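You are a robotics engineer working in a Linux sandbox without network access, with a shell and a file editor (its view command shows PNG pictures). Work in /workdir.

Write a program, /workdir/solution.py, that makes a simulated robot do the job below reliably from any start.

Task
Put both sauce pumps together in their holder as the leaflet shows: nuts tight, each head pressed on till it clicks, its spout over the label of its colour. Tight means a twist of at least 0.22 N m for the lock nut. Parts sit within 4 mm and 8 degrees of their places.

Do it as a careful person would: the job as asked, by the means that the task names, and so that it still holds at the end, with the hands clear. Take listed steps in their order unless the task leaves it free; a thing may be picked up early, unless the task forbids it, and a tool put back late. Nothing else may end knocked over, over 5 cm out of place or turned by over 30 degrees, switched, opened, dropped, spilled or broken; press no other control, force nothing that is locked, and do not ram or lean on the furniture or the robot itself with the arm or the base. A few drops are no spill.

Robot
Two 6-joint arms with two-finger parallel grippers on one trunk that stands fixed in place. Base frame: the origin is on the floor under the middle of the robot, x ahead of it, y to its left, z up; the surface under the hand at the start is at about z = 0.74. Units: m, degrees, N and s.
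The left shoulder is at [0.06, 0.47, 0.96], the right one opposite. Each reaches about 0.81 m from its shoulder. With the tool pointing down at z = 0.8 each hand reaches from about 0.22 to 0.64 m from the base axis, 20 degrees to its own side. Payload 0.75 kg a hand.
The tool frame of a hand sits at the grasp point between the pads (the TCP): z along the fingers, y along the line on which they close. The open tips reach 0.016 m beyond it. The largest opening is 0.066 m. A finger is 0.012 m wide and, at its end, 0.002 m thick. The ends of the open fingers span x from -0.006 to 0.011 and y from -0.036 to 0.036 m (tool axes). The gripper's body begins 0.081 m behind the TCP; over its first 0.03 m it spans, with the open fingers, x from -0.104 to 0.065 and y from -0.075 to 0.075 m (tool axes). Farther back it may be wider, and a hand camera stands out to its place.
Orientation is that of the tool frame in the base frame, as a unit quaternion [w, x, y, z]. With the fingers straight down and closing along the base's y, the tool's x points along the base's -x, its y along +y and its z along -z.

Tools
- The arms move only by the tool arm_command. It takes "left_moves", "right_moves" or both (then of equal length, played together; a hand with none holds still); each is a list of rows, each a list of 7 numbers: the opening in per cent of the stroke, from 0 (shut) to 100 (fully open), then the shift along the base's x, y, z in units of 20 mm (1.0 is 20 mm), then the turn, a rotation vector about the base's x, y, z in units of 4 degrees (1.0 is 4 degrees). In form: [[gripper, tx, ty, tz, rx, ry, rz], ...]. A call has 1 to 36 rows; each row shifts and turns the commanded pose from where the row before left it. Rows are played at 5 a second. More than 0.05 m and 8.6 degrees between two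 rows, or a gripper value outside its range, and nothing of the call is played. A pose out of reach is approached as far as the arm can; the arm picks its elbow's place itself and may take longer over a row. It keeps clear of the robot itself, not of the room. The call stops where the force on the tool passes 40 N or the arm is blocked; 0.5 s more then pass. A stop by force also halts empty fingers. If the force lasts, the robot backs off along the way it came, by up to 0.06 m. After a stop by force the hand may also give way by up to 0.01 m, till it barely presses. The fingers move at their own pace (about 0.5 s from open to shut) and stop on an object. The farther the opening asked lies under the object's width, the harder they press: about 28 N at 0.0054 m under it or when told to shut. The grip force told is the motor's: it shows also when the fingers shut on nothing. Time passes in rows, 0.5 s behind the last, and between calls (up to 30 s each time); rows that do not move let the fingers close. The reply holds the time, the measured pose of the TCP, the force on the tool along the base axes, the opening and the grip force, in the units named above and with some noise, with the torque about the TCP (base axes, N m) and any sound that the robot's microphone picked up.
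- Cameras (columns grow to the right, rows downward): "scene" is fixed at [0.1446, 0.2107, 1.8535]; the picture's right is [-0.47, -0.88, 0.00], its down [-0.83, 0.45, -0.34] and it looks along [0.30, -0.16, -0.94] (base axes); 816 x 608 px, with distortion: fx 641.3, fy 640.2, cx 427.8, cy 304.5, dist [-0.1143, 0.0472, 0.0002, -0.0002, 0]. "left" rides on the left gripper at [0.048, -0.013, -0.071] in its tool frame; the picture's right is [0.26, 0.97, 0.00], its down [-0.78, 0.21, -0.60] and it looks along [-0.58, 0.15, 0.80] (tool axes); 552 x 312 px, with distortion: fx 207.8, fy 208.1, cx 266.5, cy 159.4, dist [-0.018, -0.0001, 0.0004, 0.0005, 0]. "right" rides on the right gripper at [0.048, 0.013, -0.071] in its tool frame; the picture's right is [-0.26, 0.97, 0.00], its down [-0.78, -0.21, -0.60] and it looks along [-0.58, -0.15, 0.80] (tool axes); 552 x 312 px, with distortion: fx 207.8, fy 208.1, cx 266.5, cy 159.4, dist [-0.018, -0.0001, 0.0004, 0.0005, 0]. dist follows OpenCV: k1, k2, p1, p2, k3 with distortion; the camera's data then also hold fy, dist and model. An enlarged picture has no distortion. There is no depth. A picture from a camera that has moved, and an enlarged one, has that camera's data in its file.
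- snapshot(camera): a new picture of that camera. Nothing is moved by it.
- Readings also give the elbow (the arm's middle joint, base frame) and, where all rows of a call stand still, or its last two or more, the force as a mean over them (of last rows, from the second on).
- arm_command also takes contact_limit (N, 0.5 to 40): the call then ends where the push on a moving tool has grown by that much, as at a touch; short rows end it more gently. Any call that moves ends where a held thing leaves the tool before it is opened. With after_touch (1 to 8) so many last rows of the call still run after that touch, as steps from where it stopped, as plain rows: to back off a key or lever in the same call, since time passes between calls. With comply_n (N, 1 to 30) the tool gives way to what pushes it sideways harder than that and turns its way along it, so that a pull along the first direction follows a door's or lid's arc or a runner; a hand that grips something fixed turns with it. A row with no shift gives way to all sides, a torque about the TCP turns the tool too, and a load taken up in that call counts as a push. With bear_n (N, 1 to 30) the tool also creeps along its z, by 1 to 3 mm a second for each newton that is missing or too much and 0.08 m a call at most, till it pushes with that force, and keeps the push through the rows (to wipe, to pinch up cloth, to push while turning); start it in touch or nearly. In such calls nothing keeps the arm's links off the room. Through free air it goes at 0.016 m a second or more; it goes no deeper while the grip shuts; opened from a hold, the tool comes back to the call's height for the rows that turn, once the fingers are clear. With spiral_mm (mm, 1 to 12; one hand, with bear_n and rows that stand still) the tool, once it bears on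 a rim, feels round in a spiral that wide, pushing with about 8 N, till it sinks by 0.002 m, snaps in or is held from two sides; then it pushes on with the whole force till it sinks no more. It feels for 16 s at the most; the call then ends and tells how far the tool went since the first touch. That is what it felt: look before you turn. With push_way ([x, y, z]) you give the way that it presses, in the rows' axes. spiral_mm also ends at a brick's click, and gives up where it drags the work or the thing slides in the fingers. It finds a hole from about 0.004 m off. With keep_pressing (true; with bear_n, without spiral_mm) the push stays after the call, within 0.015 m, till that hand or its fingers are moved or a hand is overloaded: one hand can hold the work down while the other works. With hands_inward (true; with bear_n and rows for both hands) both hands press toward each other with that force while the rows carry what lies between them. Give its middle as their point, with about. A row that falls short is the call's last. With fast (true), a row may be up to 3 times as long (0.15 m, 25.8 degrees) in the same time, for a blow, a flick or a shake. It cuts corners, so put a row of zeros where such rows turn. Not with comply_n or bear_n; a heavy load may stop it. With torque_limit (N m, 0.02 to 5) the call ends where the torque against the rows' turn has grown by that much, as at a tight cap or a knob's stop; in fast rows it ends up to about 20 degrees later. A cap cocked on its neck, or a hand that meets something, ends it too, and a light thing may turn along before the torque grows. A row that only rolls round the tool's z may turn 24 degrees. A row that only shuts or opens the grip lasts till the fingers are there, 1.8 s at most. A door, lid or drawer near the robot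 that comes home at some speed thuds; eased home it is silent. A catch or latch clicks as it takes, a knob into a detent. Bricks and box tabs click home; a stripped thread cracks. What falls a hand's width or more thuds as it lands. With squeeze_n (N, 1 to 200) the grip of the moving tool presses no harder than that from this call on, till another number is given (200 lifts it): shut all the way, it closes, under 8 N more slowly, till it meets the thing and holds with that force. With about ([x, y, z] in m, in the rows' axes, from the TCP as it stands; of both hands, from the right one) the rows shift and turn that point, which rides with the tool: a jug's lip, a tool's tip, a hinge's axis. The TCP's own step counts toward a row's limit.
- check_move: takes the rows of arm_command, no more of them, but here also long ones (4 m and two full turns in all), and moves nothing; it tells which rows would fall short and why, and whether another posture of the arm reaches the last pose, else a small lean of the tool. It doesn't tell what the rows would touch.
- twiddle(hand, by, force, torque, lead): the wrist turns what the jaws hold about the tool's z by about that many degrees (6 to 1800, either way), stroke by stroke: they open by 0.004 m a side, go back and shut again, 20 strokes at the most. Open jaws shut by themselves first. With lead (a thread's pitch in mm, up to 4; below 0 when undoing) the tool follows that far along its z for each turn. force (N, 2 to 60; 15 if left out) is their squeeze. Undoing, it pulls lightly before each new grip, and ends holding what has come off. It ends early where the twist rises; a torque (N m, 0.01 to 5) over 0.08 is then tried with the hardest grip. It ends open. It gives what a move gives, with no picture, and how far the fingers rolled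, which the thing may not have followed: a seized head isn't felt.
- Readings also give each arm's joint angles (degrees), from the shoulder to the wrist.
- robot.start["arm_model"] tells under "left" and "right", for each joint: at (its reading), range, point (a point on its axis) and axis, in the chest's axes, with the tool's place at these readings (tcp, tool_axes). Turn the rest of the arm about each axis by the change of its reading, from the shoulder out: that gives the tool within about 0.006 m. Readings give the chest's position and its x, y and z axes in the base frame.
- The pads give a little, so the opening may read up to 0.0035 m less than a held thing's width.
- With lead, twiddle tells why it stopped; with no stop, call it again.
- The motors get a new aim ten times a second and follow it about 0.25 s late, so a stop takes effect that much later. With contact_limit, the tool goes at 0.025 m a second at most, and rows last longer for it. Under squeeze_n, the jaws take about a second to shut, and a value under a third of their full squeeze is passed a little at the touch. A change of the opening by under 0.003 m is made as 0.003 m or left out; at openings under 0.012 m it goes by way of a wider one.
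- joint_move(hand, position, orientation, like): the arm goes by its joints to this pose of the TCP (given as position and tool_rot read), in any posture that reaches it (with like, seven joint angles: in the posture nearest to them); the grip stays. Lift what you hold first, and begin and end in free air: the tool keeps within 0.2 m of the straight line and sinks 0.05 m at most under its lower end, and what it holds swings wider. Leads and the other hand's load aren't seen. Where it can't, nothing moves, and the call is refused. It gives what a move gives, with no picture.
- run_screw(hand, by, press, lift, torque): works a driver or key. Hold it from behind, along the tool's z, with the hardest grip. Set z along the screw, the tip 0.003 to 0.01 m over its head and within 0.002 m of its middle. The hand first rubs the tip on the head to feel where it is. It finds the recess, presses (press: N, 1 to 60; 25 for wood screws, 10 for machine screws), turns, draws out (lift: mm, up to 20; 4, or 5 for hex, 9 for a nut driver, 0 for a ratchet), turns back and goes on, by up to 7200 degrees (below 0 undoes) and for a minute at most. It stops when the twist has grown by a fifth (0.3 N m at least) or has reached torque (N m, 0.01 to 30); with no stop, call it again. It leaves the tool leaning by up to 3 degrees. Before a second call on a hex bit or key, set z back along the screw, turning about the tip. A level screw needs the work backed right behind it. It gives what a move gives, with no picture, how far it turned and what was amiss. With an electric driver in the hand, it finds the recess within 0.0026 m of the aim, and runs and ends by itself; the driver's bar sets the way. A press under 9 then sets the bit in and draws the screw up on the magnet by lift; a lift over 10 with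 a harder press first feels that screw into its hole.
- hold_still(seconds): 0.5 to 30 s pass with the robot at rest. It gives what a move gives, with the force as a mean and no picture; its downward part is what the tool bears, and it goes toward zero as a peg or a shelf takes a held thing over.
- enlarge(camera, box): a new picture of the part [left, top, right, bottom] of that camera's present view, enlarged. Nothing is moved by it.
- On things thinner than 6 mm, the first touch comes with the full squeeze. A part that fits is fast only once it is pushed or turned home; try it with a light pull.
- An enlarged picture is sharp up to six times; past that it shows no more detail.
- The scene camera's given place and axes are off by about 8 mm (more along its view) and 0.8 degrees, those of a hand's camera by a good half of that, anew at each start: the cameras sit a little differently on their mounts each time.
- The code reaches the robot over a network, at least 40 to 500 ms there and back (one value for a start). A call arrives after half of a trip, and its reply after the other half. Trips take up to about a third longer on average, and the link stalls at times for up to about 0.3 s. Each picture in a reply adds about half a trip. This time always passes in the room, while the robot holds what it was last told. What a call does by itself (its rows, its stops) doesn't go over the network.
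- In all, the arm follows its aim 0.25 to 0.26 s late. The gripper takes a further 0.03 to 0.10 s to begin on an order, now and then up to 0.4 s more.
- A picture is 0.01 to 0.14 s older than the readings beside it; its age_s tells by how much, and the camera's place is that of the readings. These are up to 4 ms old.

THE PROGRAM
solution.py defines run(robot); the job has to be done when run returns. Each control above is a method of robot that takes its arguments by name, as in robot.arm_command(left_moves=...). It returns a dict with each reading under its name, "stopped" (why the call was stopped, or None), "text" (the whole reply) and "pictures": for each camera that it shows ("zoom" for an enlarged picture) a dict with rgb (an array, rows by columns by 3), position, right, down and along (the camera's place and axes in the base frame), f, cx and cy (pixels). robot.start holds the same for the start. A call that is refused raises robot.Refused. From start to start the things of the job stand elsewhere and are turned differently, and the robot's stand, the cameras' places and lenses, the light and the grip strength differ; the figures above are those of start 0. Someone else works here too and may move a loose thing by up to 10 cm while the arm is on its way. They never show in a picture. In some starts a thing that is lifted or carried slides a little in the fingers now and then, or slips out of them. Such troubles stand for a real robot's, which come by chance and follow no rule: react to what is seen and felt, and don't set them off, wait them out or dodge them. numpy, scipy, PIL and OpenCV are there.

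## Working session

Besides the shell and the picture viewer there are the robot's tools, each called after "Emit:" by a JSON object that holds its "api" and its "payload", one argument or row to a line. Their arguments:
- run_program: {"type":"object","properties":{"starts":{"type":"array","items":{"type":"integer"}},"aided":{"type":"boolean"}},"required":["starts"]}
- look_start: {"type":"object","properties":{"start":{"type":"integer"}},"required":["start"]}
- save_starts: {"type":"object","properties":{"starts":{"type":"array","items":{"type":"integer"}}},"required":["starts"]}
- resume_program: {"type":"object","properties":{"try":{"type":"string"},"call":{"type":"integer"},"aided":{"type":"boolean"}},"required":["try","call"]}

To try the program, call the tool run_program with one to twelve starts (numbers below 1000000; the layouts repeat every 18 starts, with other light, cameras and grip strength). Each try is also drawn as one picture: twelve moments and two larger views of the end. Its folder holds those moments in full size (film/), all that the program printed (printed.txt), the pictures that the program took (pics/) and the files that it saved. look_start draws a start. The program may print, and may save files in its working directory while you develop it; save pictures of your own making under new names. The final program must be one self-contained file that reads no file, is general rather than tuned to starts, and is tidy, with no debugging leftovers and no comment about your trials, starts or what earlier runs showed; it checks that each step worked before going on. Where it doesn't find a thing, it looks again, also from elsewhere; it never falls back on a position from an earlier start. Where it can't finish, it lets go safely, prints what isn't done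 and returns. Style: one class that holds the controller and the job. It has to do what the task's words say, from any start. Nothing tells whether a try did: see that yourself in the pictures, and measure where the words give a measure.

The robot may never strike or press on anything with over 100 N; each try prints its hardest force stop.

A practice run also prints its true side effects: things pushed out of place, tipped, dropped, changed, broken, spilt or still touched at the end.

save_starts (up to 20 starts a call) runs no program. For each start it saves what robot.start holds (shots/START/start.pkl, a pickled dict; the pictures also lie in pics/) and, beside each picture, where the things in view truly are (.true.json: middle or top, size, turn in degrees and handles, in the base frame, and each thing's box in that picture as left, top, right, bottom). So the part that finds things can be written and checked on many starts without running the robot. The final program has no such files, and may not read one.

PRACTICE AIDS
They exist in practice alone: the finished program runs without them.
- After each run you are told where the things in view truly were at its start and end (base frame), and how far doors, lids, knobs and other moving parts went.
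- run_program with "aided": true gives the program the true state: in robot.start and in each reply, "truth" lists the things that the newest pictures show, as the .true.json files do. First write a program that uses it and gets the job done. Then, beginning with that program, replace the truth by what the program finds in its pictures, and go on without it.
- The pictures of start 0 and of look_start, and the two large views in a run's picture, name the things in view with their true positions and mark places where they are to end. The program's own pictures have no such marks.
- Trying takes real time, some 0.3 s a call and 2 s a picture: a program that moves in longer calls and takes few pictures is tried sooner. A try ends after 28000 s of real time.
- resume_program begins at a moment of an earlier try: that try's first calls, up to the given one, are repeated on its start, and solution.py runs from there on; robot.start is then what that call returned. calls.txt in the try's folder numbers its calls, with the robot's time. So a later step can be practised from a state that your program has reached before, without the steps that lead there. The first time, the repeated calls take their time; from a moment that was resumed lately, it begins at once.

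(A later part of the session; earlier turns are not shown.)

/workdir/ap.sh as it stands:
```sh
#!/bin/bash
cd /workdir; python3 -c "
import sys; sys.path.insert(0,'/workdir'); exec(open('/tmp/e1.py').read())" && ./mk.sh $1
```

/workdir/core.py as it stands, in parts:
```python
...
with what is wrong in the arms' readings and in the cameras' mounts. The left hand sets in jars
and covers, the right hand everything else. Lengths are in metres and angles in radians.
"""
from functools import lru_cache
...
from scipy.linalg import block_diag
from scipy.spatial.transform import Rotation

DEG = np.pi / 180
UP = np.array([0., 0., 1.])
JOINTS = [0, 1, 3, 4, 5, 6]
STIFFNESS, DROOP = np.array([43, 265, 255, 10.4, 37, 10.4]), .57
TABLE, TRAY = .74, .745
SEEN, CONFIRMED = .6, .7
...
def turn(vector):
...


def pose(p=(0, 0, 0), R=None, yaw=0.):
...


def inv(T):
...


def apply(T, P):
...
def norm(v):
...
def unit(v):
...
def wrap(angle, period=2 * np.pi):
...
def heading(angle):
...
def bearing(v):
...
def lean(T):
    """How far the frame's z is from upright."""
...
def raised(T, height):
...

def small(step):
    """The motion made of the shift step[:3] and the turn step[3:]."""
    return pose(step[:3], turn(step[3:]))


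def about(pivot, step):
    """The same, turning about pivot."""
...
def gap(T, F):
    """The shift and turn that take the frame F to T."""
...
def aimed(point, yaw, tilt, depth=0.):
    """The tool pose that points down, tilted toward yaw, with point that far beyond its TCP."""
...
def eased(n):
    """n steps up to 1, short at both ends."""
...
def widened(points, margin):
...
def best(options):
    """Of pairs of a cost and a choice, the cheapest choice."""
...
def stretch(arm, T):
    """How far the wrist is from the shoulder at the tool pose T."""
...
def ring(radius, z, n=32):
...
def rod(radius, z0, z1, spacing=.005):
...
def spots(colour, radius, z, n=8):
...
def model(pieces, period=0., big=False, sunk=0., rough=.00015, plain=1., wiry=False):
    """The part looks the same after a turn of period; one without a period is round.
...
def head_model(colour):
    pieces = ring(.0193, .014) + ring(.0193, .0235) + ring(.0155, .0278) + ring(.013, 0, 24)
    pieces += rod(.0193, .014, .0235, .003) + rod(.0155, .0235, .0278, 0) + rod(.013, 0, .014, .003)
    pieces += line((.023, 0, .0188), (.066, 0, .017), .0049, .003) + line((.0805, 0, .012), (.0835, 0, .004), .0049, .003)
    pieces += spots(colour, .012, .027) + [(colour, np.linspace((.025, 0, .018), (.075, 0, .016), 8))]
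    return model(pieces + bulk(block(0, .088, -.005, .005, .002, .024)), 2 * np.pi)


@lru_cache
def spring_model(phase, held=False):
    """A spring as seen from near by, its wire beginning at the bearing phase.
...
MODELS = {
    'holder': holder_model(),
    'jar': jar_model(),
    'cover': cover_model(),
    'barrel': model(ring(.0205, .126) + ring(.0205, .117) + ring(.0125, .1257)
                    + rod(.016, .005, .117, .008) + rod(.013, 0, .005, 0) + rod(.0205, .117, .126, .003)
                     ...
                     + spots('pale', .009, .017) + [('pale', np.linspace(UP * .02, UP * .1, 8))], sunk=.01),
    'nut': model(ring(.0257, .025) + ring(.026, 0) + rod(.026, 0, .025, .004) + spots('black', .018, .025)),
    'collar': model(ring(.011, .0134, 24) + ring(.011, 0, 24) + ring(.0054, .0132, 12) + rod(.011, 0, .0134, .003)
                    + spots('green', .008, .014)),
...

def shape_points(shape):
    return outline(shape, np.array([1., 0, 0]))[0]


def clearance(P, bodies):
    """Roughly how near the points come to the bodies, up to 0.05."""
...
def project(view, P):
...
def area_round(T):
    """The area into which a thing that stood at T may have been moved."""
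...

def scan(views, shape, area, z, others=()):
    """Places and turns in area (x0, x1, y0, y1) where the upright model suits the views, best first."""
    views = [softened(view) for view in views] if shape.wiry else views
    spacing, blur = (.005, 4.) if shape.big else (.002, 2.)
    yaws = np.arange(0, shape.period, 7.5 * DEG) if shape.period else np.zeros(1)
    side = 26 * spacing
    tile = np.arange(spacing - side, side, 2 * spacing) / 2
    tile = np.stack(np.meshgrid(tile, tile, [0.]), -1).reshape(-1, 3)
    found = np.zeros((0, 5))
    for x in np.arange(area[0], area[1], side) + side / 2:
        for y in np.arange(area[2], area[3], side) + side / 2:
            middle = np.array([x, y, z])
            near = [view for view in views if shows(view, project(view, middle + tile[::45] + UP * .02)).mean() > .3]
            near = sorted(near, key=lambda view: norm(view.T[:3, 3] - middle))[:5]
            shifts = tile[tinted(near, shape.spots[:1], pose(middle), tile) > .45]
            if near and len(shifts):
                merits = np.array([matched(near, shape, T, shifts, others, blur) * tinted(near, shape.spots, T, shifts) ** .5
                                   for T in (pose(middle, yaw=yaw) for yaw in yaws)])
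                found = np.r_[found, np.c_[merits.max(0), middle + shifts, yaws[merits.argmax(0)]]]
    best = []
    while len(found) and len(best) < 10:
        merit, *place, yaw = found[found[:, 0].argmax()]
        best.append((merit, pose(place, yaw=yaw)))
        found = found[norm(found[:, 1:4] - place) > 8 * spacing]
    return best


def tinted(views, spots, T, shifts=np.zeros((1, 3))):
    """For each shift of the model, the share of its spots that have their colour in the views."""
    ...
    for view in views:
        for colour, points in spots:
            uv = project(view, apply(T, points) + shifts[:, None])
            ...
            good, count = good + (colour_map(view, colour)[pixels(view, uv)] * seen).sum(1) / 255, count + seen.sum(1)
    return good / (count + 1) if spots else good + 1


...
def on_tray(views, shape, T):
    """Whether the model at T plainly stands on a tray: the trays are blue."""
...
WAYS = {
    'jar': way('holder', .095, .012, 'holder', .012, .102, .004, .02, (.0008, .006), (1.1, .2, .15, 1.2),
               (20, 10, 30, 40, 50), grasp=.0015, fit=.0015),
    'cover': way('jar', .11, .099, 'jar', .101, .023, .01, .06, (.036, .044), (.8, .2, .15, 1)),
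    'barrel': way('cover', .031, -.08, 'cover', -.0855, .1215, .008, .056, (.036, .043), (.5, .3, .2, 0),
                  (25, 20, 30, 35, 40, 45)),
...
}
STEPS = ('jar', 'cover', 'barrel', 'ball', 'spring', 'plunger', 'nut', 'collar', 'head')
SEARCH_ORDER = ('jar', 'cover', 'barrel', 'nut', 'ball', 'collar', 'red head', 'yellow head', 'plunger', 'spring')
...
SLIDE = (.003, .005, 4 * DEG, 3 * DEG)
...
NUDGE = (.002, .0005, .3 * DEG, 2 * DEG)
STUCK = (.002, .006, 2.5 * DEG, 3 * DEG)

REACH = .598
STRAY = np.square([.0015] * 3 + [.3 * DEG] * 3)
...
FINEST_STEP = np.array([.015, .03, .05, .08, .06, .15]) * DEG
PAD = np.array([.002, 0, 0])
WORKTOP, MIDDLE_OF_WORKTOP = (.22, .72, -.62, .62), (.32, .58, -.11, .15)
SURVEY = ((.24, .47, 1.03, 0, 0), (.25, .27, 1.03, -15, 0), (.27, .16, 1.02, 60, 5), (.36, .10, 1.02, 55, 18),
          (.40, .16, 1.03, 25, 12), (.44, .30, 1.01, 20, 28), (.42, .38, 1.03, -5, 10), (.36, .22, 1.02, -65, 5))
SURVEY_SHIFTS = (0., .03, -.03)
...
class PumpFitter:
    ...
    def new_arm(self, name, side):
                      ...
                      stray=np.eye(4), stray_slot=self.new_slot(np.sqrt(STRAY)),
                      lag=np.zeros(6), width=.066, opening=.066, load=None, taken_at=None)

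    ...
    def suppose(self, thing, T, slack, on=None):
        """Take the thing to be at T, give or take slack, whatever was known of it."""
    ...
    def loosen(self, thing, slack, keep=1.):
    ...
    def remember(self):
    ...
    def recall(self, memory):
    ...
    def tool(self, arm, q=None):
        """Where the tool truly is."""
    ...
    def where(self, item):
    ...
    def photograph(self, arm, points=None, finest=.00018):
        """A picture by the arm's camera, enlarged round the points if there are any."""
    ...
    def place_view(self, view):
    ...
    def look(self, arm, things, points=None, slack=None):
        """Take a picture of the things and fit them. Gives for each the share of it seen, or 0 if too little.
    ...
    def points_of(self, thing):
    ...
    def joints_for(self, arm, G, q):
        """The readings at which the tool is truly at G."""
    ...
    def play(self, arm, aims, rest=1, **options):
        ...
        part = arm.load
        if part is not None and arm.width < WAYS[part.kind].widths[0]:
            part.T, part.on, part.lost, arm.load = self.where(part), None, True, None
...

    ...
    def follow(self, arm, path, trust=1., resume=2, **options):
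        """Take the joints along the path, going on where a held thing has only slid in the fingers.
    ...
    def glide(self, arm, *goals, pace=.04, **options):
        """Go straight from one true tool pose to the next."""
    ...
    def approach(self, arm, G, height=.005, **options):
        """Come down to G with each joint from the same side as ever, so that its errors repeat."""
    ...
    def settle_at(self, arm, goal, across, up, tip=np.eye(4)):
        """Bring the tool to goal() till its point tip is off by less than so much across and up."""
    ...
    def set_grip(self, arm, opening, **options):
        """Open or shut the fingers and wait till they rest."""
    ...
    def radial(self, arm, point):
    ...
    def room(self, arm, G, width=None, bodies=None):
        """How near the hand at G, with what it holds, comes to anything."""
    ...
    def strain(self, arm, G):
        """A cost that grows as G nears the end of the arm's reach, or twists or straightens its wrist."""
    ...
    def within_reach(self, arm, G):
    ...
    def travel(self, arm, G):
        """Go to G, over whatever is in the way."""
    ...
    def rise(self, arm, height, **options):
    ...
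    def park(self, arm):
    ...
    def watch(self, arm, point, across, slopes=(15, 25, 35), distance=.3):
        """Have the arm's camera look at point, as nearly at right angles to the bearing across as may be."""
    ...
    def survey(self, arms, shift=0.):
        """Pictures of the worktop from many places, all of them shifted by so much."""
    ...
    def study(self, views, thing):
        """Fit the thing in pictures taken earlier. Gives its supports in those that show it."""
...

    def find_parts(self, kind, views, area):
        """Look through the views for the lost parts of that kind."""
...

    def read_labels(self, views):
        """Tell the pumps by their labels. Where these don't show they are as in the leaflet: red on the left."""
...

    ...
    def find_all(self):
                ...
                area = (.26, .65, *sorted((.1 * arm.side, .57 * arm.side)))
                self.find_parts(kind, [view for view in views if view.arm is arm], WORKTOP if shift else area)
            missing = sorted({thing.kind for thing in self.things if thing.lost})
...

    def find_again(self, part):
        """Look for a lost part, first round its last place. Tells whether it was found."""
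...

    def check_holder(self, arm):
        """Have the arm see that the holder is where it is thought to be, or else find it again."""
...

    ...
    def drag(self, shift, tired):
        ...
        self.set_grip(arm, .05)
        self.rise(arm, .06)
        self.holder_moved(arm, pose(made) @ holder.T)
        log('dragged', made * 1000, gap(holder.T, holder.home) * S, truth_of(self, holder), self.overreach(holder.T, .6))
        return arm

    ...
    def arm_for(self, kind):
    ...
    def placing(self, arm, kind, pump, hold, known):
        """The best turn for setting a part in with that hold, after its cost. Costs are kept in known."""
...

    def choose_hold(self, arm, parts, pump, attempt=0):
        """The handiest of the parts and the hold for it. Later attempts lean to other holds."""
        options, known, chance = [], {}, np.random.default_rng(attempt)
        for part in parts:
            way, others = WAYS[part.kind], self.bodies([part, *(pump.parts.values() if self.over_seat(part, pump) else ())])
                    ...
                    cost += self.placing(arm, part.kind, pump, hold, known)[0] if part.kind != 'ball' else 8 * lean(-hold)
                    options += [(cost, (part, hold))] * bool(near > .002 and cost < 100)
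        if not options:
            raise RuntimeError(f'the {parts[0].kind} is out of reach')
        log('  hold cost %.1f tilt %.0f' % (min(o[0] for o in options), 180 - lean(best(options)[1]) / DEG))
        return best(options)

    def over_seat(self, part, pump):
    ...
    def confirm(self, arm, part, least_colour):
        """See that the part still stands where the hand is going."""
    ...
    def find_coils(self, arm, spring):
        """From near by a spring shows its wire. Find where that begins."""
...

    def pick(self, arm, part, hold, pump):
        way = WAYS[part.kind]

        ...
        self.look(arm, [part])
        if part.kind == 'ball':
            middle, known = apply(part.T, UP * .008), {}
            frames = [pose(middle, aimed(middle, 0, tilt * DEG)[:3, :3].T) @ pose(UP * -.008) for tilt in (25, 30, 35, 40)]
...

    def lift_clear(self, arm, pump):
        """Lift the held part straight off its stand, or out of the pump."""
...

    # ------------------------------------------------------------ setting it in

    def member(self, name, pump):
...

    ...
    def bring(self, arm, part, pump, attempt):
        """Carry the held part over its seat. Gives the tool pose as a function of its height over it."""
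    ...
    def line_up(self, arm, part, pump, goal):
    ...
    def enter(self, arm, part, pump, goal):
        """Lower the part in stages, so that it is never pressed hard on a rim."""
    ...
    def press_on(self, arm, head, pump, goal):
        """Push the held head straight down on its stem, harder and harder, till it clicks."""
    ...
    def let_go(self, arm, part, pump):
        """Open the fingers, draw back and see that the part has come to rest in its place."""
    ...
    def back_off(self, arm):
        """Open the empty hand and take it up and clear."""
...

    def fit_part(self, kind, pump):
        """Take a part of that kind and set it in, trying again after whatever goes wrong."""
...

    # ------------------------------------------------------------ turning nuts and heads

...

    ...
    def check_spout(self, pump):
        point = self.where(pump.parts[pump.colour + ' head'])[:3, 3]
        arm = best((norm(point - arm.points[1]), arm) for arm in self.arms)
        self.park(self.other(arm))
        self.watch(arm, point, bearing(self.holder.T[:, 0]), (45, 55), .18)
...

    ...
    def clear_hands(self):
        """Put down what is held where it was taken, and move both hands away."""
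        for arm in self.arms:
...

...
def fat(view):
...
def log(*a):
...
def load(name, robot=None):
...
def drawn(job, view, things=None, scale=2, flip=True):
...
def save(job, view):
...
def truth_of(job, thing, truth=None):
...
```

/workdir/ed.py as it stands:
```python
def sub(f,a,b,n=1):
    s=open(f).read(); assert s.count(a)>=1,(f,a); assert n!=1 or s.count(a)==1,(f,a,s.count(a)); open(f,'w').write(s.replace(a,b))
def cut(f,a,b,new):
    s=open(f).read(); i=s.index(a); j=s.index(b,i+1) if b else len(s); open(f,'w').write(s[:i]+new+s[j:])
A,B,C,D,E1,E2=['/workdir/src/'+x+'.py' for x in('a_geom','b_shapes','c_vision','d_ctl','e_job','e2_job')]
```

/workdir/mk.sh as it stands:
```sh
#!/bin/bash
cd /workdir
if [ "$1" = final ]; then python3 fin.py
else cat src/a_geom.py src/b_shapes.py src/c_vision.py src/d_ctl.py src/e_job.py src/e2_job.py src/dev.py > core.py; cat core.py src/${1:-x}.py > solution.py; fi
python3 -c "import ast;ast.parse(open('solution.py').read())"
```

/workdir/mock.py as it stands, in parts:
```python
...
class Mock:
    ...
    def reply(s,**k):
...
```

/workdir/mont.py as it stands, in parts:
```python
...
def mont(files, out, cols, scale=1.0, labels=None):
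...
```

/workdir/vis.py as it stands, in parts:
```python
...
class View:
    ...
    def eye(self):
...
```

View /workdir/v/a.png

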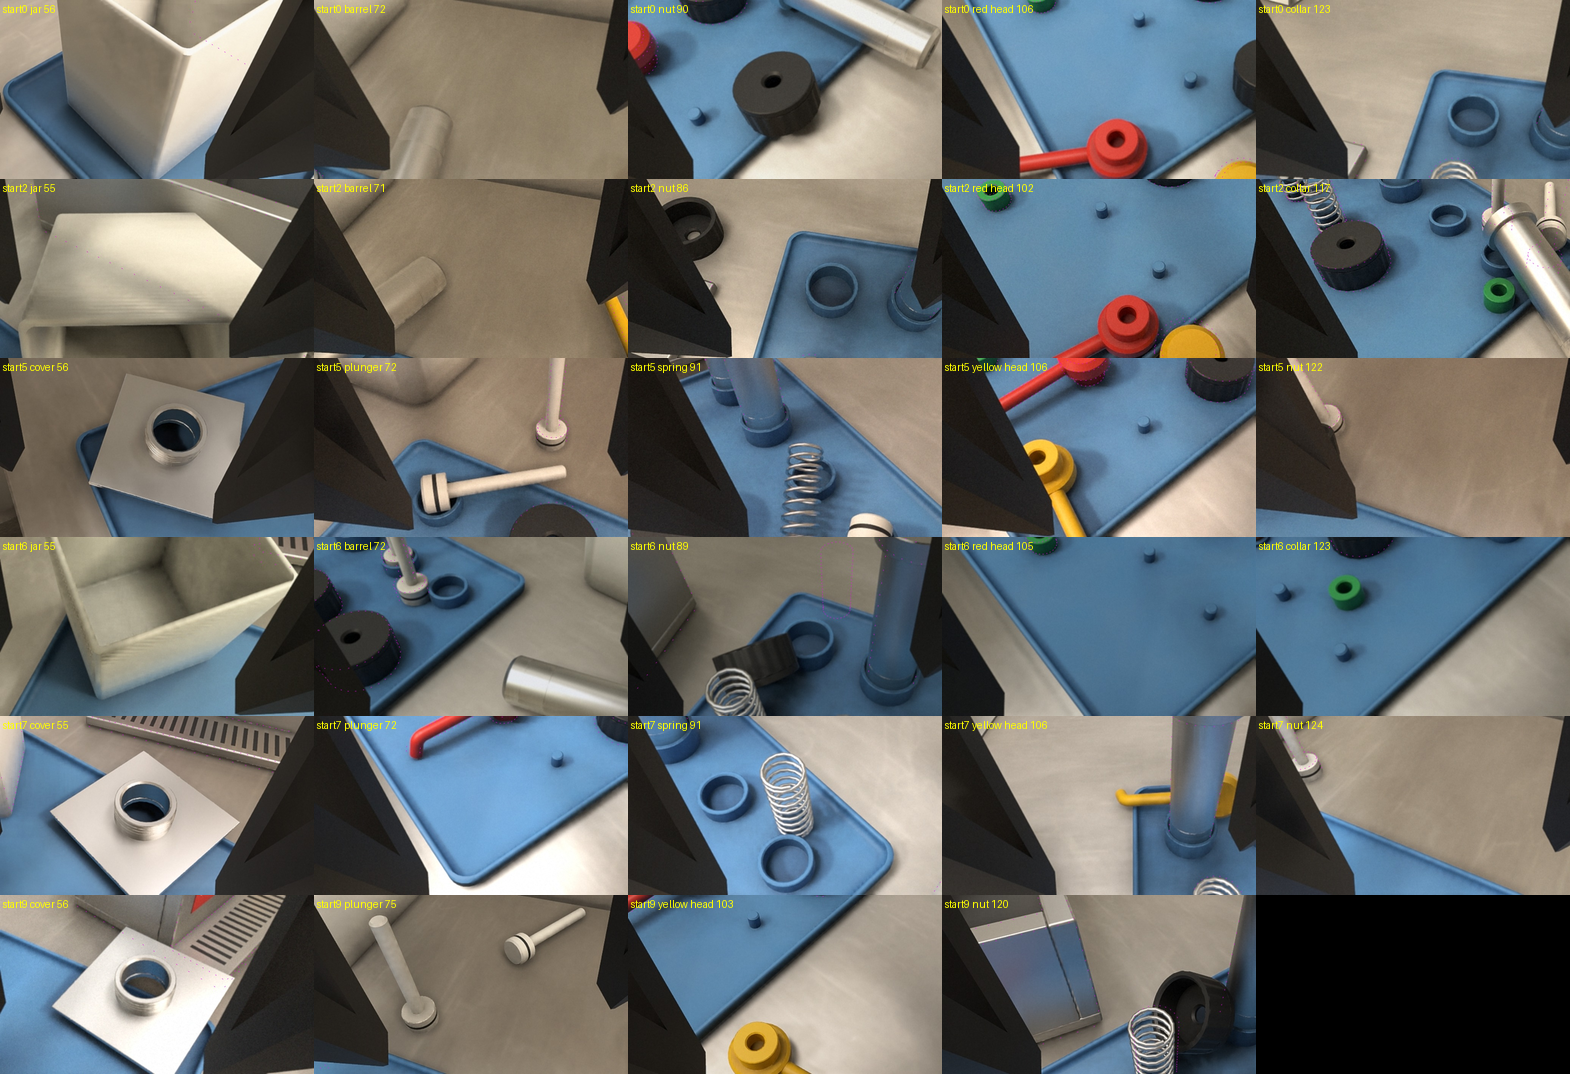

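```bash
cd /workdir
cat > /tmp/e1.py <<'E'
from ed import *
sub(A,"from scipy.spatial.transform import Rotation","from scipy.spatial.distance import cdist\nfrom scipy.spatial.transform import Rotation")
sub(A,"""and covers, the right hand everything else. Lengths are in metres and angles in radians.
""","""and covers, the right hand everything else; a part that has fallen over goes from hand to hand.
Lengths are in metres and angles in radians.
""")
sub(A,"def small(step):",'''def backed(G, distance):
    """The tool pose G drawn back along its fingers."""
    return G @ pose(UP * -distance)


def small(step):''')
# models
sub(B,"ring(.0155, .0278) + ring(.013, 0, 24)","ring(.0155, .0278) + ring(.013, 0, 24) + ring(.0055, 0, 12)")
sub(B,"""    'nut': model(ring(.0257, .025) + ring(.026, 0) + rod(.026, 0, .025, .004) + spots('black', .018, .025)),
""","""    'nut': model(ring(.0257, .025) + ring(.0057, .025, 12) + ring(.026, 0) + ring(.0215, 0) + rod(.026, 0, .025, .004)
                 + spots('black', .018, .025)),
""")
sub(B,"@lru_cache\ndef hand_points",'''def overturned(roll, pitch, middle, height):
    """The pose of a part that has turned over by so many degrees and has the middle of its axis at that height."""
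    return pose(UP * height, turn([0, pitch * DEG, 0]) @ turn([roll * DEG, 0, 0])) @ pose(UP * -middle)


def rests(kind):
    """The poses in which a part may come to rest on the worktop."""
    head = ((180, 3, .019, .0095), (90, 10, .019, .0193), (-90, 10, .019, .0193))
    falls = {'barrel': ((0, 87.7, .063, .0183), (0, -87.7, .063, .0183)),
             'spring': ((0, 90, .03, .012),),
             'plunger': ((0, 95.2, .05, .0095), (0, -95.2, .05, .0095)),
             'nut': ((180, 0, .0125, .0125), (0, 90, .0125, .026), (0, -90, .0125, .026)),
             'collar': ((0, 90, .0067, .011),),
             'red head': head, 'yellow head': head}
    return [UPRIGHT, raised(UPRIGHT, .003), *(overturned(*fall) for fall in falls.get(kind, ()))]


@lru_cache
def hand_points''')
sub(A,"UP = np.array([0., 0., 1.])\n","UP, UPRIGHT = np.array([0., 0., 1.]), np.eye(4)\n")
sub(B,"def shape_points(shape):",'''def hand_clearance(G, width, F, other_width):
    """How near hands at G and F come to each other, less a margin that grows toward their wrists."""
    P, Q = hand_points(width), hand_points(other_width)
    return (cdist(apply(G, P), apply(F, Q)) - .12 * (.04 - P[:, 2:] - Q[:, 2])).min()


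def shape_points(shape):''')
sub(C,'''def scan(views, shape, area, z, others=()):
    """Places and turns in area (x0, x1, y0, y1) where the upright model suits the views, best first."""
''','''def scan(views, shape, area, z, others=(), rest=UPRIGHT):
    """Poses in area (x0, x1, y0, y1) where the model, resting that way, suits the views, best first."""
''')
sub(C,"""    yaws = np.arange(0, shape.period, 7.5 * DEG) if shape.period else np.zeros(1)
""","""    yaws = np.arange(0, (shape.period or DEG) if abs(rest[2, 2]) > .5 else 2 * np.pi, 7.5 * DEG)
    if rest is not UPRIGHT:
        rest = pose(apply(rest, shape.spots[0][1].mean(0)) * [-1, -1, 0]) @ rest
""")
sub(C,"tinted(near, shape.spots[:1], pose(middle), tile)","tinted(near, shape.spots[:1], pose(middle) @ rest, tile)")
sub(C,"for T in (pose(middle, yaw=yaw) for yaw in yaws)])","for T in (pose(middle, yaw=yaw) @ rest for yaw in yaws)])")
sub(C,"""    best = []
    while len(found) and len(best) < 10:
        merit, *place, yaw = found[found[:, 0].argmax()]
        best.append((merit, pose(place, yaw=yaw)))
        found = found[norm(found[:, 1:4] - place) > 8 * spacing]
    return best
""","""    guesses = []
    while len(found) and len(guesses) < 10:
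        merit, *place, yaw = found[found[:, 0].argmax()]
        guesses.append((merit, pose(place, yaw=yaw) @ rest))
        found = found[norm(found[:, 1:4] - place) > 8 * spacing]
    return guesses
""")
sub(C,"def tinted(views, spots, T,","def tinted(views, patches, T,")
sub(C,"for colour, points in spots:","for colour, points in patches:")
sub(C,"if spots else good + 1","if patches else good + 1")
# grips
sub(D,"STEPS = ('jar',",'''

def spare_grip(kind, point, width, depth, axis=UP):
    """A grip across axis for a part that has fallen over. It leaves the usual grip free for the other hand."""
    return Record(point=point, axis=axis, depth=depth, gape=min(width + .016, .066), widths=(width - .006, width + .003),
                  squeeze=WAYS[kind].squeeze, grasp=.001)


SPARE_GRIPS = {
    'barrel': [spare_grip('barrel', UP * z, .032, .011) for z in (.06, .035, .08)],
    'spring': [spare_grip('spring', UP * z, .024, .011) for z in (.012, .022)],
    'plunger': [spare_grip('plunger', UP * .0085, .025, .012), spare_grip('plunger', UP * .032, .01, .014)],
    'nut': [spare_grip('nut', UP * .007, .052, .013)],
    'collar': [spare_grip('collar', UP * .006, .022, .014)],
    **{kind: [spare_grip(kind, (x, 0, .018), .01, .0145, heading(0.)) for x in (.05, .04)] for kind in ('red head', 'yellow head')},
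}
STEPS = ('jar',''')
sub(D,"STUCK = (.002, .006, 2.5 * DEG, 3 * DEG)\n","STUCK = (.002, .006, 2.5 * DEG, 3 * DEG)\nFALLEN = (.004, .004, 6 * DEG, 6 * DEG)\n")
sub(D,"PAD = np.array([.002, 0, 0])\n","PAD = np.array([.002, 0, 0])\nMEETING_PLACES = ((.36, 0, 1.1), (.43, 0, 1.1))\n")
sub(D,"load=None, taken_at=None)","load=None, grip=None, taken_at=None)")
sub(D,"arm.width < WAYS[part.kind].widths[0]:","arm.width < arm.grip.widths[0]:")
# finding
cut(E1,"    def find_parts(self, kind, views, area):","    def read_labels",'''    def find_parts(self, parts, views, area, rest=UPRIGHT):
        """Look through the views for the lost ones among these like parts, resting that way."""
        lost = [part for part in parts if part.lost]
        shape = MODELS[parts[0].kind]
        outside = shape_points(shape)
        guesses = scan([self.place_view(view) for view in views], shape, area, TRAY - .001, self.bodies(), rest) if lost else []
        for part in lost:
            part.shape = shape
            before, options = self.remember(), []
            free = [T for _, T in guesses if clearance(apply(T, outside), self.bodies()) > -.004
                    and clearance(apply(T, (outside + outside.mean(0)) / 2), self.bodies()) > .002]
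            for T in free[:5]:
                self.recall(before)
                sure = rest is UPRIGHT and on_tray(views, shape, T)
                if rest is UPRIGHT:
                    self.suppose(part, raised(T, .001 if sure else -.002), (.004, .0004 if sure else .0025, .2 * DEG, 5 * DEG))
                else:
                    self.suppose(part, T, FALLEN)
                supports = self.study(sorted(views, key=lambda view: norm(view.T[:3, 3] - T[:3, 3])), part)
                colour = tinted([self.place_view(view) for view in views], shape.spots, part.T)[0]
                score = np.sort(supports)[-4:].sum() / np.clip(len(supports), 2, 4) * min(1, colour / .5)
                log(part.kind, supports, 'colour %.2f score %.2f' % (colour, score), part.T[:3, 3] * 1000, sure, round(lean(part.T) / DEG))
                if score > SEEN:
                    options.append((-score - .15 * sure, self.remember()))
                if score > .75 and sure:
                    break
            self.recall(best(options) if options else before)

''')
sub(E1,"self.find_parts(kind, [view for view","self.find_parts(self.parts[kind], [view for view")
cut(E1,"    def find_again(self, part):","    def check_holder",'''    def nearer_arm(self, point):
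        return best((norm(point - arm.points[1]), arm) for arm in self.arms)

    def examine(self, part, rest):
        """See from two sides and near by whether the part is there, and whether it rests that way or another."""
        points, views = self.points_of(part), []
        middle = (points.min(0) + points.max(0)) / 2
        arm = self.nearer_arm(middle)
        for aside in (55 * DEG, -55 * DEG):
            self.watch(arm, middle, self.radial(arm, middle) + aside, (45, 55, 65), .18 + part.shape.extent)
            views.append(self.photograph(arm, widened(points, .02)))
        before, place, options = self.remember(), part.T @ inv(rest), []
        for other in (None, *rests(part.kind)[1:]):
            self.recall(before)
            if other is not None:
                self.suppose(part, place @ other, FALLEN)
            supports = self.study(views, part)
            log('  examine', supports, part.T[:3, 3] * 1000, round(lean(part.T) / DEG), truth_of(self, part))
            if supports.sum() > 2 * CONFIRMED:
                options.append((-supports.mean() - .03 * (other is None), self.remember()))
        self.recall(best(options) if options else before)
        part.lost = not options
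        save(self, self.place_view(views[-1]))

    def find_again(self, part):
        """Look for a lost part, standing or fallen over, first round its last place. Tells whether it was found."""
        plans = (([self.nearer_arm(part.T[:3, 3])], 0., area_round(part.T)), (self.arms, SURVEY_SHIFTS[1], WORKTOP))
        for arms, shift, area in plans:
            views = self.survey(arms, shift)
            for rest in rests(part.kind):
                self.find_parts([part], views, area, rest)
                if not part.lost and not part.shape.wiry:
                    self.examine(part, rest)
                if not part.lost:
                    return True
        return False

''')
# taking
sub(E2,"""    def choose_hold(self, arm, parts, pump, attempt=0):
        \"\"\"The handiest of the parts and the hold for it. Later attempts lean to other holds.\"\"\"
        options, known, chance = [], {}, np.random.default_rng(attempt)
""","""    def choose_hold(self, arm, parts, pump, attempt):
        \"\"\"The handiest of the parts and the hold for it, if there is any. Later attempts lean to other holds.\"\"\"
        options, known, chance = [(100, None)], {}, np.random.default_rng(attempt)
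""")
sub(E2,"""                    options += [(cost, (part, hold))] * bool(near > .002 and cost < 100)
        if not options:
            raise RuntimeError(f'the {parts[0].kind} is out of reach')
        log('  hold cost %.1f tilt %.0f' % (min(o[0] for o in options), 180 - lean(best(options)[1]) / DEG))
""","""                    options.append((cost + 100 * (near < .002), (part, hold)))
        log('  hold cost %.1f' % min(o[0] for o in options), arm.name)
""")
cut(E2,"    def pick(self, arm, part, hold, pump):","        if part.kind == 'ball':\n            middle",'''    def shut_on(self, arm, part, grip, goal):
        """Bring the open fingers to goal(0) round the part, shut them and feel that they have it."""
        higher = 0.
        for _ in range(4):
            self.settle_at(arm, lambda: goal(higher), grip.grasp, 2 * grip.grasp)
            self.set_grip(arm, 0, squeeze_n=grip.squeeze)
            log('  shut', arm.width, self.reply[arm.name + '_finger_force'], gap(self.tool(arm), goal(0)) * S)
            on_its_cup = part.kind == 'ball' and arm.width > grip.widths[1]
            if not on_its_cup:
                break
            higher = gap(self.tool(arm), goal(0))[2] + .0016
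            self.set_grip(arm, grip.gape)
        if not grip.widths[0] < arm.width < grip.widths[1]:
            raise RuntimeError(f'the fingers missed the {part.kind}')
        arm.load, arm.grip, arm.taken_at = part, grip, self.tool(arm)
        self.suppose(part, self.where(part), (.0015, .001, 2 * DEG, 2 * DEG), arm)
        if part.kind == 'spring' and grip is WAYS['spring']:
            part.shape = spring_model(part.phase, held=True)
            self.loosen(part, (.0015, 0, 2 * DEG, 0))

    def pick(self, arm, part, hold, grip, pump):
        def goal(height):
            return raised(part.T @ hold, height)
        if norm(gap(self.tool(self.other(arm)), goal(0))[:2]) < .17:
            self.park(self.other(arm))
        arm.opening = grip.gape
        self.travel(arm, self.within_reach(arm, goal(.04)))
        self.loosen(part, (.002, 0, 0, 2 * DEG))
        if part.kind == 'spring':
            self.find_coils(arm, part)
        self.confirm(arm, part, .25)
        self.glide(arm, goal(.02), goal(.008))
        self.confirm(arm, part, 0)
        self.shut_on(arm, part, grip, goal)
        self.lift_clear(arm, pump)
        self.look(arm, [part])
''')
sub(E2,"    # ------------------------------------------------------------ setting it in\n",'''    def take(self, kind, pump, attempt):
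        """Pick up a part of that kind: if may be one that stands upright, and with the usual hand."""
        usual, parts = self.arm_for(kind), [part for part in self.parts[kind] if part.home is None]
        parts = [part for part in parts if not part.lost or self.find_again(part)]
        if not parts:
            raise LookupError(f'the {kind} was not found again')
        standing = [part for part in parts if lean(part.T) < 30 * DEG]
        standing = [part for part in standing if self.over_seat(part, pump)] or standing
        for arm in (usual, self.other(usual)):
            choice = self.choose_hold(arm, standing, pump, attempt)
            if choice:
                if norm(gap(self.tool(self.other(arm)), self.holder.T)[:2]) < .17:
                    self.park(self.other(arm))
                return self.pick(arm, *choice, WAYS[kind], pump)
        for _, arm, part, hold, grip in sorted(self.spare_holds(parts, attempt), key=lambda option: option[0])[:8]:
            if self.plan_meeting(arm, kind, hold, grip, pump, 0):
                log('  spare hold', arm.name, _, grip.point, round(180 - lean(part.T @ hold) / DEG))
                return self.pick(arm, part, hold, grip, pump)
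        raise RuntimeError(f'the {kind} is out of reach')

    # ------------------------------------------------------------ righting a part that has fallen over

    def spare_holds(self, parts, attempt):
        """Ways to take one of the parts from above by a spare grip: cost, arm, part, hold and grip."""
        chance, bodies = np.random.default_rng(attempt), self.bodies()
        turns = list(product(np.arange(0, 360, 20) * DEG, np.array([-15, 0, 15, 30, 40]) * DEG, np.array([-20, 0, 20]) * DEG))
        for part in parts:
            for rank, grip in enumerate(SPARE_GRIPS.get(part.kind, ())):
                point, axis = apply(part.T, grip.point), part.T[:3, :3] @ grip.axis
                for yaw, tilt, roll in turns:
                    G = aimed(point, bearing(axis) + yaw, tilt, grip.depth) @ pose(-PAD)
                    G = about(point, np.r_[0, 0, 0, roll * heading(bearing(axis) + yaw)]) @ G
                    hand = apply(G, hand_points(grip.gape))
                    near = min(clearance(hand + UP * up, bodies) for up in (0, .03)) if abs(G[:3, 1] @ axis) < .1 else 0
                    if near > .002 and (hand[:, 2] - .1 * norm(hand - point)).min() > TABLE - .001:
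                        for arm in self.arms:
                            cost = max(self.strain(arm, G), self.strain(arm, raised(G, .04))) + (max(.007 - near, 0) / .003) ** 2
                            if cost < 20:
                                cost += 3 * abs(roll) + .3 * rank + min(attempt, 3) * .5 * chance.random()
                                yield cost, arm, part, inv(part.T) @ G, grip

    def ready_pose(self, arm):
        """A pose high over everything, from which the hand can turn any way."""
        return aimed((.33, .27 * arm.side, 1.12), -35 * DEG * arm.side, 20 * DEG)

    def posture(self, arm, G):
        """The joint angles for the tool pose G, after a cost that grows toward their limits."""
        q = self.joints_for(arm, G, self.joints_for(arm, self.ready_pose(arm), arm.rest))
        q[5] = wrap(q[5])
        cost = (q[3] / (100 * DEG)) ** 4 + (q[5] / np.pi) ** 2 + (q[5] / (145 * DEG)) ** 12
        cost += (max(30 * DEG - q[4], q[4] - 105 * DEG, 0) / (8 * DEG)) ** 2
        return cost + 100 * (stretch(arm, G) > REACH - .02 or norm(gap(self.tool(arm, q), G)) > .001), q

    def plan_meeting(self, giver, kind, held, grip, pump, attempt):
        """The pose in which to hold the part out and the other hand's hold on it, if there are any.

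        Both hands lean toward each other by the same angle."""
        taker, way, holds, known = self.other(giver), WAYS[kind], [], {}
        options, chance = [(20, None)], np.random.default_rng(attempt)
        for cost, hold in self.holds(kind):
            near = min(hand_clearance(held, grip.gape, backed(hold, back), way.gape) for back in (0, .015, .03))
            if near > .002:
                cost += (max(.012 - near, 0) / .004) ** 2 + self.placing(taker, kind, pump, hold, known)[0]
                holds.append((cost + min(attempt, 2) * .4 * chance.random(), hold))
        for cost, hold in sorted(holds, key=lambda option: option[0])[:40:2]:
            down, aside = unit(held[:3, 2] + hold[:3, 2]), unit(hold[:3, 2] - held[:3, 2]) * giver.side
            pair = pose((held + hold)[:3, 3] / 2, np.array([np.cross(aside, down), aside, down]).T)
            for place, yaw, tilt in product(MEETING_PLACES, np.array([-25, 0, 25]) * DEG, np.array([-20, 10, 40]) * DEG):
                T = aimed(place, yaw, tilt) @ inv(pair)
                total = cost + self.posture(giver, T @ held)[0]
                if total < min(option[0] for option in options):
                    options.append((total + self.posture(taker, T @ hold)[0], (T, hold)))
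        log('  meeting', len(holds), 'cost %.1f' % min(o[0] for o in options))
        return best(options)

    def reorient(self, arm, G):
        """Go to G by the joints, high in the air."""
        step = self.posture(arm, G)[1] - arm.q
        self.follow(arm, [arm.q + step * s for s in eased(4 + int(abs(step).max() / (5 * DEG)))])
        if self.stop:
            raise RuntimeError(f'the {arm.name} arm was stopped on its way')

    def take_over(self, taker, part, hold):
        """Come at the part in the other hand along the fingers, and shut them on it."""
        def goal(back):
            return backed(self.where(part) @ hold, back)
        self.reorient(taker, goal(.1))
        for back, slack in ((.045, FALLEN), (.02, SLIDE)):
            self.glide(taker, goal(back), pace=.02)
            self.loosen(part, np.array(slack) / 2)
            if self.stop or not self.look(taker, [part], slack=slack)[0]:
                raise RuntimeError(f'the {part.kind} could not be seen in the other hand')
        self.glide(taker, goal(0), pace=.012)
        self.shut_on(taker, part, WAYS[part.kind], goal)

    def hand_over(self, giver, pump, attempt):
        """Pass the part to the other hand, which takes it by the usual grip."""
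        taker, part = self.other(giver), giver.load
        plan = self.plan_meeting(giver, part.kind, inv(part.T), giver.grip, pump, attempt)
        if not plan:
            raise RuntimeError(f'the {part.kind} could not be handed over')
        (T, hold), taker.opening = plan, WAYS[part.kind].gape
        for arm in (taker, giver):
            self.travel(arm, self.ready_pose(arm))
        empty, gape = taker, taker.opening
        try:
            self.reorient(giver, T @ inv(part.T))
            self.look(giver, [part])
            self.take_over(taker, part, hold)
            empty, gape, giver.load, taker.taken_at = giver, giver.grip.gape, None, None
        finally:
            self.set_grip(empty, gape)
            if norm(gap(self.tool(empty), self.ready_pose(empty))[:3]) > .02:
                self.glide(empty, backed(self.tool(empty), .02), backed(self.tool(empty), .1), pace=.02)
            for arm in (empty, self.other(empty)):
                self.reorient(arm, self.ready_pose(arm))
        self.look(taker, [part])

    def spare_place(self, arm):
        """A tool pose that stands the held part on a free place at the arm's own side."""
        options = []
        for x, y, yaw in product((.35, .42, .49), (.22, .3, .38), np.arange(0, 360, 30) * DEG):
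            G = pose((x, y * arm.side, TRAY), yaw=yaw) @ inv(arm.load.T)
            options.append((self.strain(arm, G) - 300 * self.room(arm, G), G))
        return best(options)

    # ------------------------------------------------------------ setting it in
''')
cut(E2,"    def fit_part(self, kind, pump):","    # ------------------------------------------------------------ turning nuts",'''    def carrier(self):
        """The arm that holds a part, if any does."""
        return next((arm for arm in self.arms if arm.load is not None), None)

    def fit_part(self, kind, pump):
        """Take a part of that kind and set it in, trying again after whatever goes wrong."""
        for attempt in range(8):
            try:
                if attempt and self.carrier():
                    self.lift_clear(self.carrier(), pump)
                elif attempt:
                    for arm in self.arms:
                        self.back_off(arm)
                if not self.carrier():
                    self.take(kind, pump, attempt)
                if self.carrier().grip is not WAYS[kind]:
                    self.hand_over(self.carrier(), pump, attempt)
                arm = self.carrier()
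                part = arm.load
                goal = self.bring(arm, part, pump, attempt)
                self.line_up(arm, part, pump, goal)
                self.enter(arm, part, pump, goal)
                if 'head' in kind:
                    self.press_on(arm, part, pump, goal)
                self.let_go(arm, part, pump)
                return
            except RuntimeError as error:
                print(f'Setting in the {kind}: {error}.')
                log('TROUBLE', error)
        raise RuntimeError(f'the {kind} could not be set in')

''')
sub(E2,"        arm = best((norm(point - arm.points[1]), arm) for arm in self.arms)\n","        arm = self.nearer_arm(point)\n")
sub(E2,'''"""Put down what is held where it was taken, and move both hands away."""''','''"""Put down what is held, if may be where it was taken, and move both hands away."""''')
sub(E2,"""                    self.rise(arm, .06)
                    self.travel(arm, raised(arm.taken_at, .04))
                    self.approach(arm, arm.taken_at, .03, trust=0)
""","""                    G = self.spare_place(arm) if arm.taken_at is None else arm.taken_at
                    self.rise(arm, .06)
                    self.travel(arm, raised(G, .04))
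                    self.approach(arm, G, .03, trust=0)
""")
E
./ap.sh x && cat > t17.py <<'E'
# offline: find the fallen parts in the survey views of the drop test
import core,sys,glob,re
from core import *
core.log=lambda *a: print('    ',*a) if '-v' in sys.argv else None
core.save=lambda *a: None
from mont import mont
ims=[];ls=[]
for d in sorted(glob.glob('runs/038_*')):
    if sys.argv[1] not in ('all',d[14:]): continue
    job,e=load(d+'/views.pkl'); views=[fat(v) for v in e['views']]
    job.robot=Record(truth=e['truth'],n=0)
    for part in [t for t in job.things if t.lost]:
        t0=time.process_time(); arm=job.nearer_arm(part.T[:3,3]); vs=[v for v in views if v.arm is arm]; area=area_round(part.T)
        mem=job.remember(); out=[]
        for i,rest in enumerate(rests(part.kind)):
            job.recall(mem); job.find_parts([part],vs,area,rest)
            if not part.lost:
                out.append('%d:%s l%.0f %s'%(i,np.round(job.points_of(part).mean(0)*1000).astype(int),lean(part.T)/DEG,truth_of(job,part)))
                v=min(vs,key=lambda v:norm(project(v,job.points_of(part).mean(0))-v.centre)+500*norm(v.T[:3,3]-part.T[:3,3])); im=drawn(job,v,[part],2,False); c=(project(v,job.points_of(part).mean(0))*2).astype(int)
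                im=np.pad(im,((400,400),(400,400),(0,0))); ims.append(im[c[1]+310:c[1]+490,c[0]+310:c[0]+490]); ls.append('%s %s %d'%(d[14:],part.kind,i))
        job.recall(mem)
        print(d[14:],part.kind,'%.0fs'%(time.process_time()-t0),' | '.join(out),flush=True)
mont(ims,'v/f%s.png'%sys.argv[1],8,1,ls)
E
(for s in 0 2 6; do python3 t17.py $s; done > /tmp/a.txt 2>&1 &) ; for s in 5 7 9; do timeout 550 python3 t17.py $s; done 2>&1 | cut -c1-260; cat /tmp/a.txt | cut -c1-260
```

```text
5 cover 4s 0:[336 465 762] l0 T[2 -1 4 y0 t5 z0.744] | 1:[335 464 765] l4 T[3 -0 2 y0 t5 z0.744]
5 nut 9s 0:[ 491 -449  754] l0 T[-39 138 1 y-89 t0 z0.745] | 1:[ 488 -451  757] l9 T[-36 140 -2 y-89 t0 z0.745] | 2:[ 492 -450  757] l166 T[-40 139 2 y-89 t0 z0.745] | 3:[ 493 -453  763] l88 T[-40 141 -6 y-89 t0 z0.745] | 4:[ 493 -453  763] l88 T[-40 141 -6 y-
5 yellow head 7s 0:[ 299 -393  761] l0  | 1:[ 300 -395  756] l9  | 2:[ 303 -395  754] l178  | 3:[ 304 -392  755] l89  | 4:[ 300 -394  754] l104 
5 plunger 44s 0:[ 502 -492  785] l0 T[-4 5 2 y132 t0 z0.740] | 1:[ 502 -494  783] l1 T[-4 6 4 y132 t0 z0.740] | 2:[ 517 -408  759] l94 T[-8 -1 2 y-59 t94 z0.740] | 3:[ 517 -409  759] l94 T[-8 -1 2 y-59 t94 z0.740]
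5 spring 22s 0:[ 573 -182  775] l0 T[-113 -8 -0 y-89 t0 z0.745] | 1:[ 582 -187  780] l1 T[-122 -3 -5 y-89 t0 z0.745] | 2:[ 527 -341  756] l90 T[-5 1 11 y11 t111 z0.742]
7 cover 4s 0:[370 204 763] l0 T[-3 2 4 y-1 t6 z0.744] | 1:[369 204 766] l4 T[-2 2 0 y-0 t6 z0.744]
7 nut 2s 
7 yellow head 5s 0:[ 569 -210  761] l0  | 1:[ 571 -211  758] l7  | 2:[ 572 -211  760] l162  | 4:[ 571 -211  762] l70 
7 plunger 20s 
7 spring 27s 0:[ 563 -377  775] l0 T[-5 6 0 y-109 t0 z0.745] | 1:[ 561 -375  774] l2 T[-3 4 1 y-109 t0 z0.745] | 2:[ 603 -333  756] l93 T[-45 -38 19 y-109 t0 z0.745]
9 cover 3s 0:[370 203 762] l0 T[4 -1 5 y-1 t8 z0.743] | 1:[369 203 767] l5 T[5 -1 0 y-1 t8 z0.743]
9 nut 9s 0:[ 508 -175  754] l0 T[-10 -3 16 y145 t127 z0.739] | 2:[ 491 -170  773] l172 T[8 -9 1 y145 t127 z0.739] | 3:[ 488 -160  771] l87 T[10 -16 1 y145 t127 z0.739] | 4:[ 488 -160  771] l87 T[10 -16 1 y145 t127 z0.739]
9 yellow head 9s 0:[ 303 -479  754] l0  | 1:[ 302 -481  754] l7  | 2:[ 303 -478  754] l180  | 3:[ 303 -477  757] l86  | 4:[ 303 -481  751] l105 
9 plunger 44s 0:[ 531 -471  787] l0 T[-4 -1 0 y-105 t0 z0.740] | 1:[ 529 -469  788] l0 T[-2 -3 -2 y-105 t0 z0.740] | 2:[ 458 -585  757] l96 T[0 -9 -7 y154 t95 z0.729] | 3:[ 458 -585  757] l96 T[0 -9 -7 y154 t95 z0.729]
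9 spring 16s 0:[ 462 -252  775] l0 T[-2 -4 0 y-94 t0 z0.745] | 1:[ 462 -252  775] l2 T[-2 -4 -0 y-94 t0 z0.745] | 2:[ 411 -133  757] l90 T[48 -58 18 y-91 t0 z0.745]
0 jar 5s 0:[546 391 812] l0 T[-6 3 1 y1 t0 z0.745] | 1:[546 390 812] l0 T[-6 4 1 y1 t0 z0.745]
0 barrel 65s 2:[ 630 -461  760] l90 T[-111 84 7 y-172 t91 z0.740] | 3:[ 630 -461  760] l90 T[-111 84 7 y-172 t91 z0.740]
0 nut 8s 0:[ 419 -428  756] l0 T[31 115 -1 y-90 t0 z0.745] | 1:[ 419 -429  758] l12 T[32 116 -3 y-90 t0 z0.745] | 2:[ 420 -428  762] l169 T[30 115 -3 y-90 t0 z0.745] | 3:[ 418 -429  764] l78 T[34 114 -7 y-90 t0 z0.745] | 4:[ 418 -429  764] l78 T[34 114 -7 y-90
0 collar 0s 
0 red head 11s 0:[ 291 -407  761] l0  | 1:[ 289 -408  758] l6  | 2:[ 293 -409  756] l177  | 3:[ 292 -409  757] l105  | 4:[ 295 -409  755] l104 
2 jar 3s 0:[380 173 806] l0 T[5 -3 2 y1 t80 z0.738] | 1:[377 180 816] l7 T[7 -11 -8 y-1 t80 z0.738]
2 barrel 66s 2:[ 526 -494  740] l102 T[-19 3 17 y177 t80 z0.726] | 3:[ 526 -494  740] l102 T[-19 3 17 y177 t80 z0.726]
2 nut 6s 0:[560 -53 748] l0 T[-122 -265 7 y-88 t0 z0.745] | 1:[560 -53 748] l2 T[-122 -265 7 y-88 t0 z0.745] | 2:[557 -58 756] l179 T[-119 -261 3 y-88 t0 z0.745] | 3:[551 -58 761] l80 T[-112 -259 -5 y-88 t0 z0.745] | 4:[551 -58 761] l80 T[-112 -259 -5 y-88 t0 
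2 collar 2s 0:[ 508 -416  753] l0 T[-10 -3 0 y165 t180 z0.745] | 1:[ 508 -416  752] l2 T[-10 -3 0 y165 t180 z0.745] | 2:[ 506 -416  755] l91 T[-8 -4 -3 y165 t180 z0.745]
2 red head 9s 0:[ 321 -417  761] l0  | 1:[ 319 -420  758] l8  | 2:[ 323 -420  755] l179  | 3:[ 322 -422  756] l101  | 4:[ 327 -422  755] l100 
6 jar 5s 0:[565 230 809] l0 T[-3 -6 9 y-2 t6 z0.745] | 1:[556 232 819] l6 T[6 -7 -2 y-1 t6 z0.745]
```

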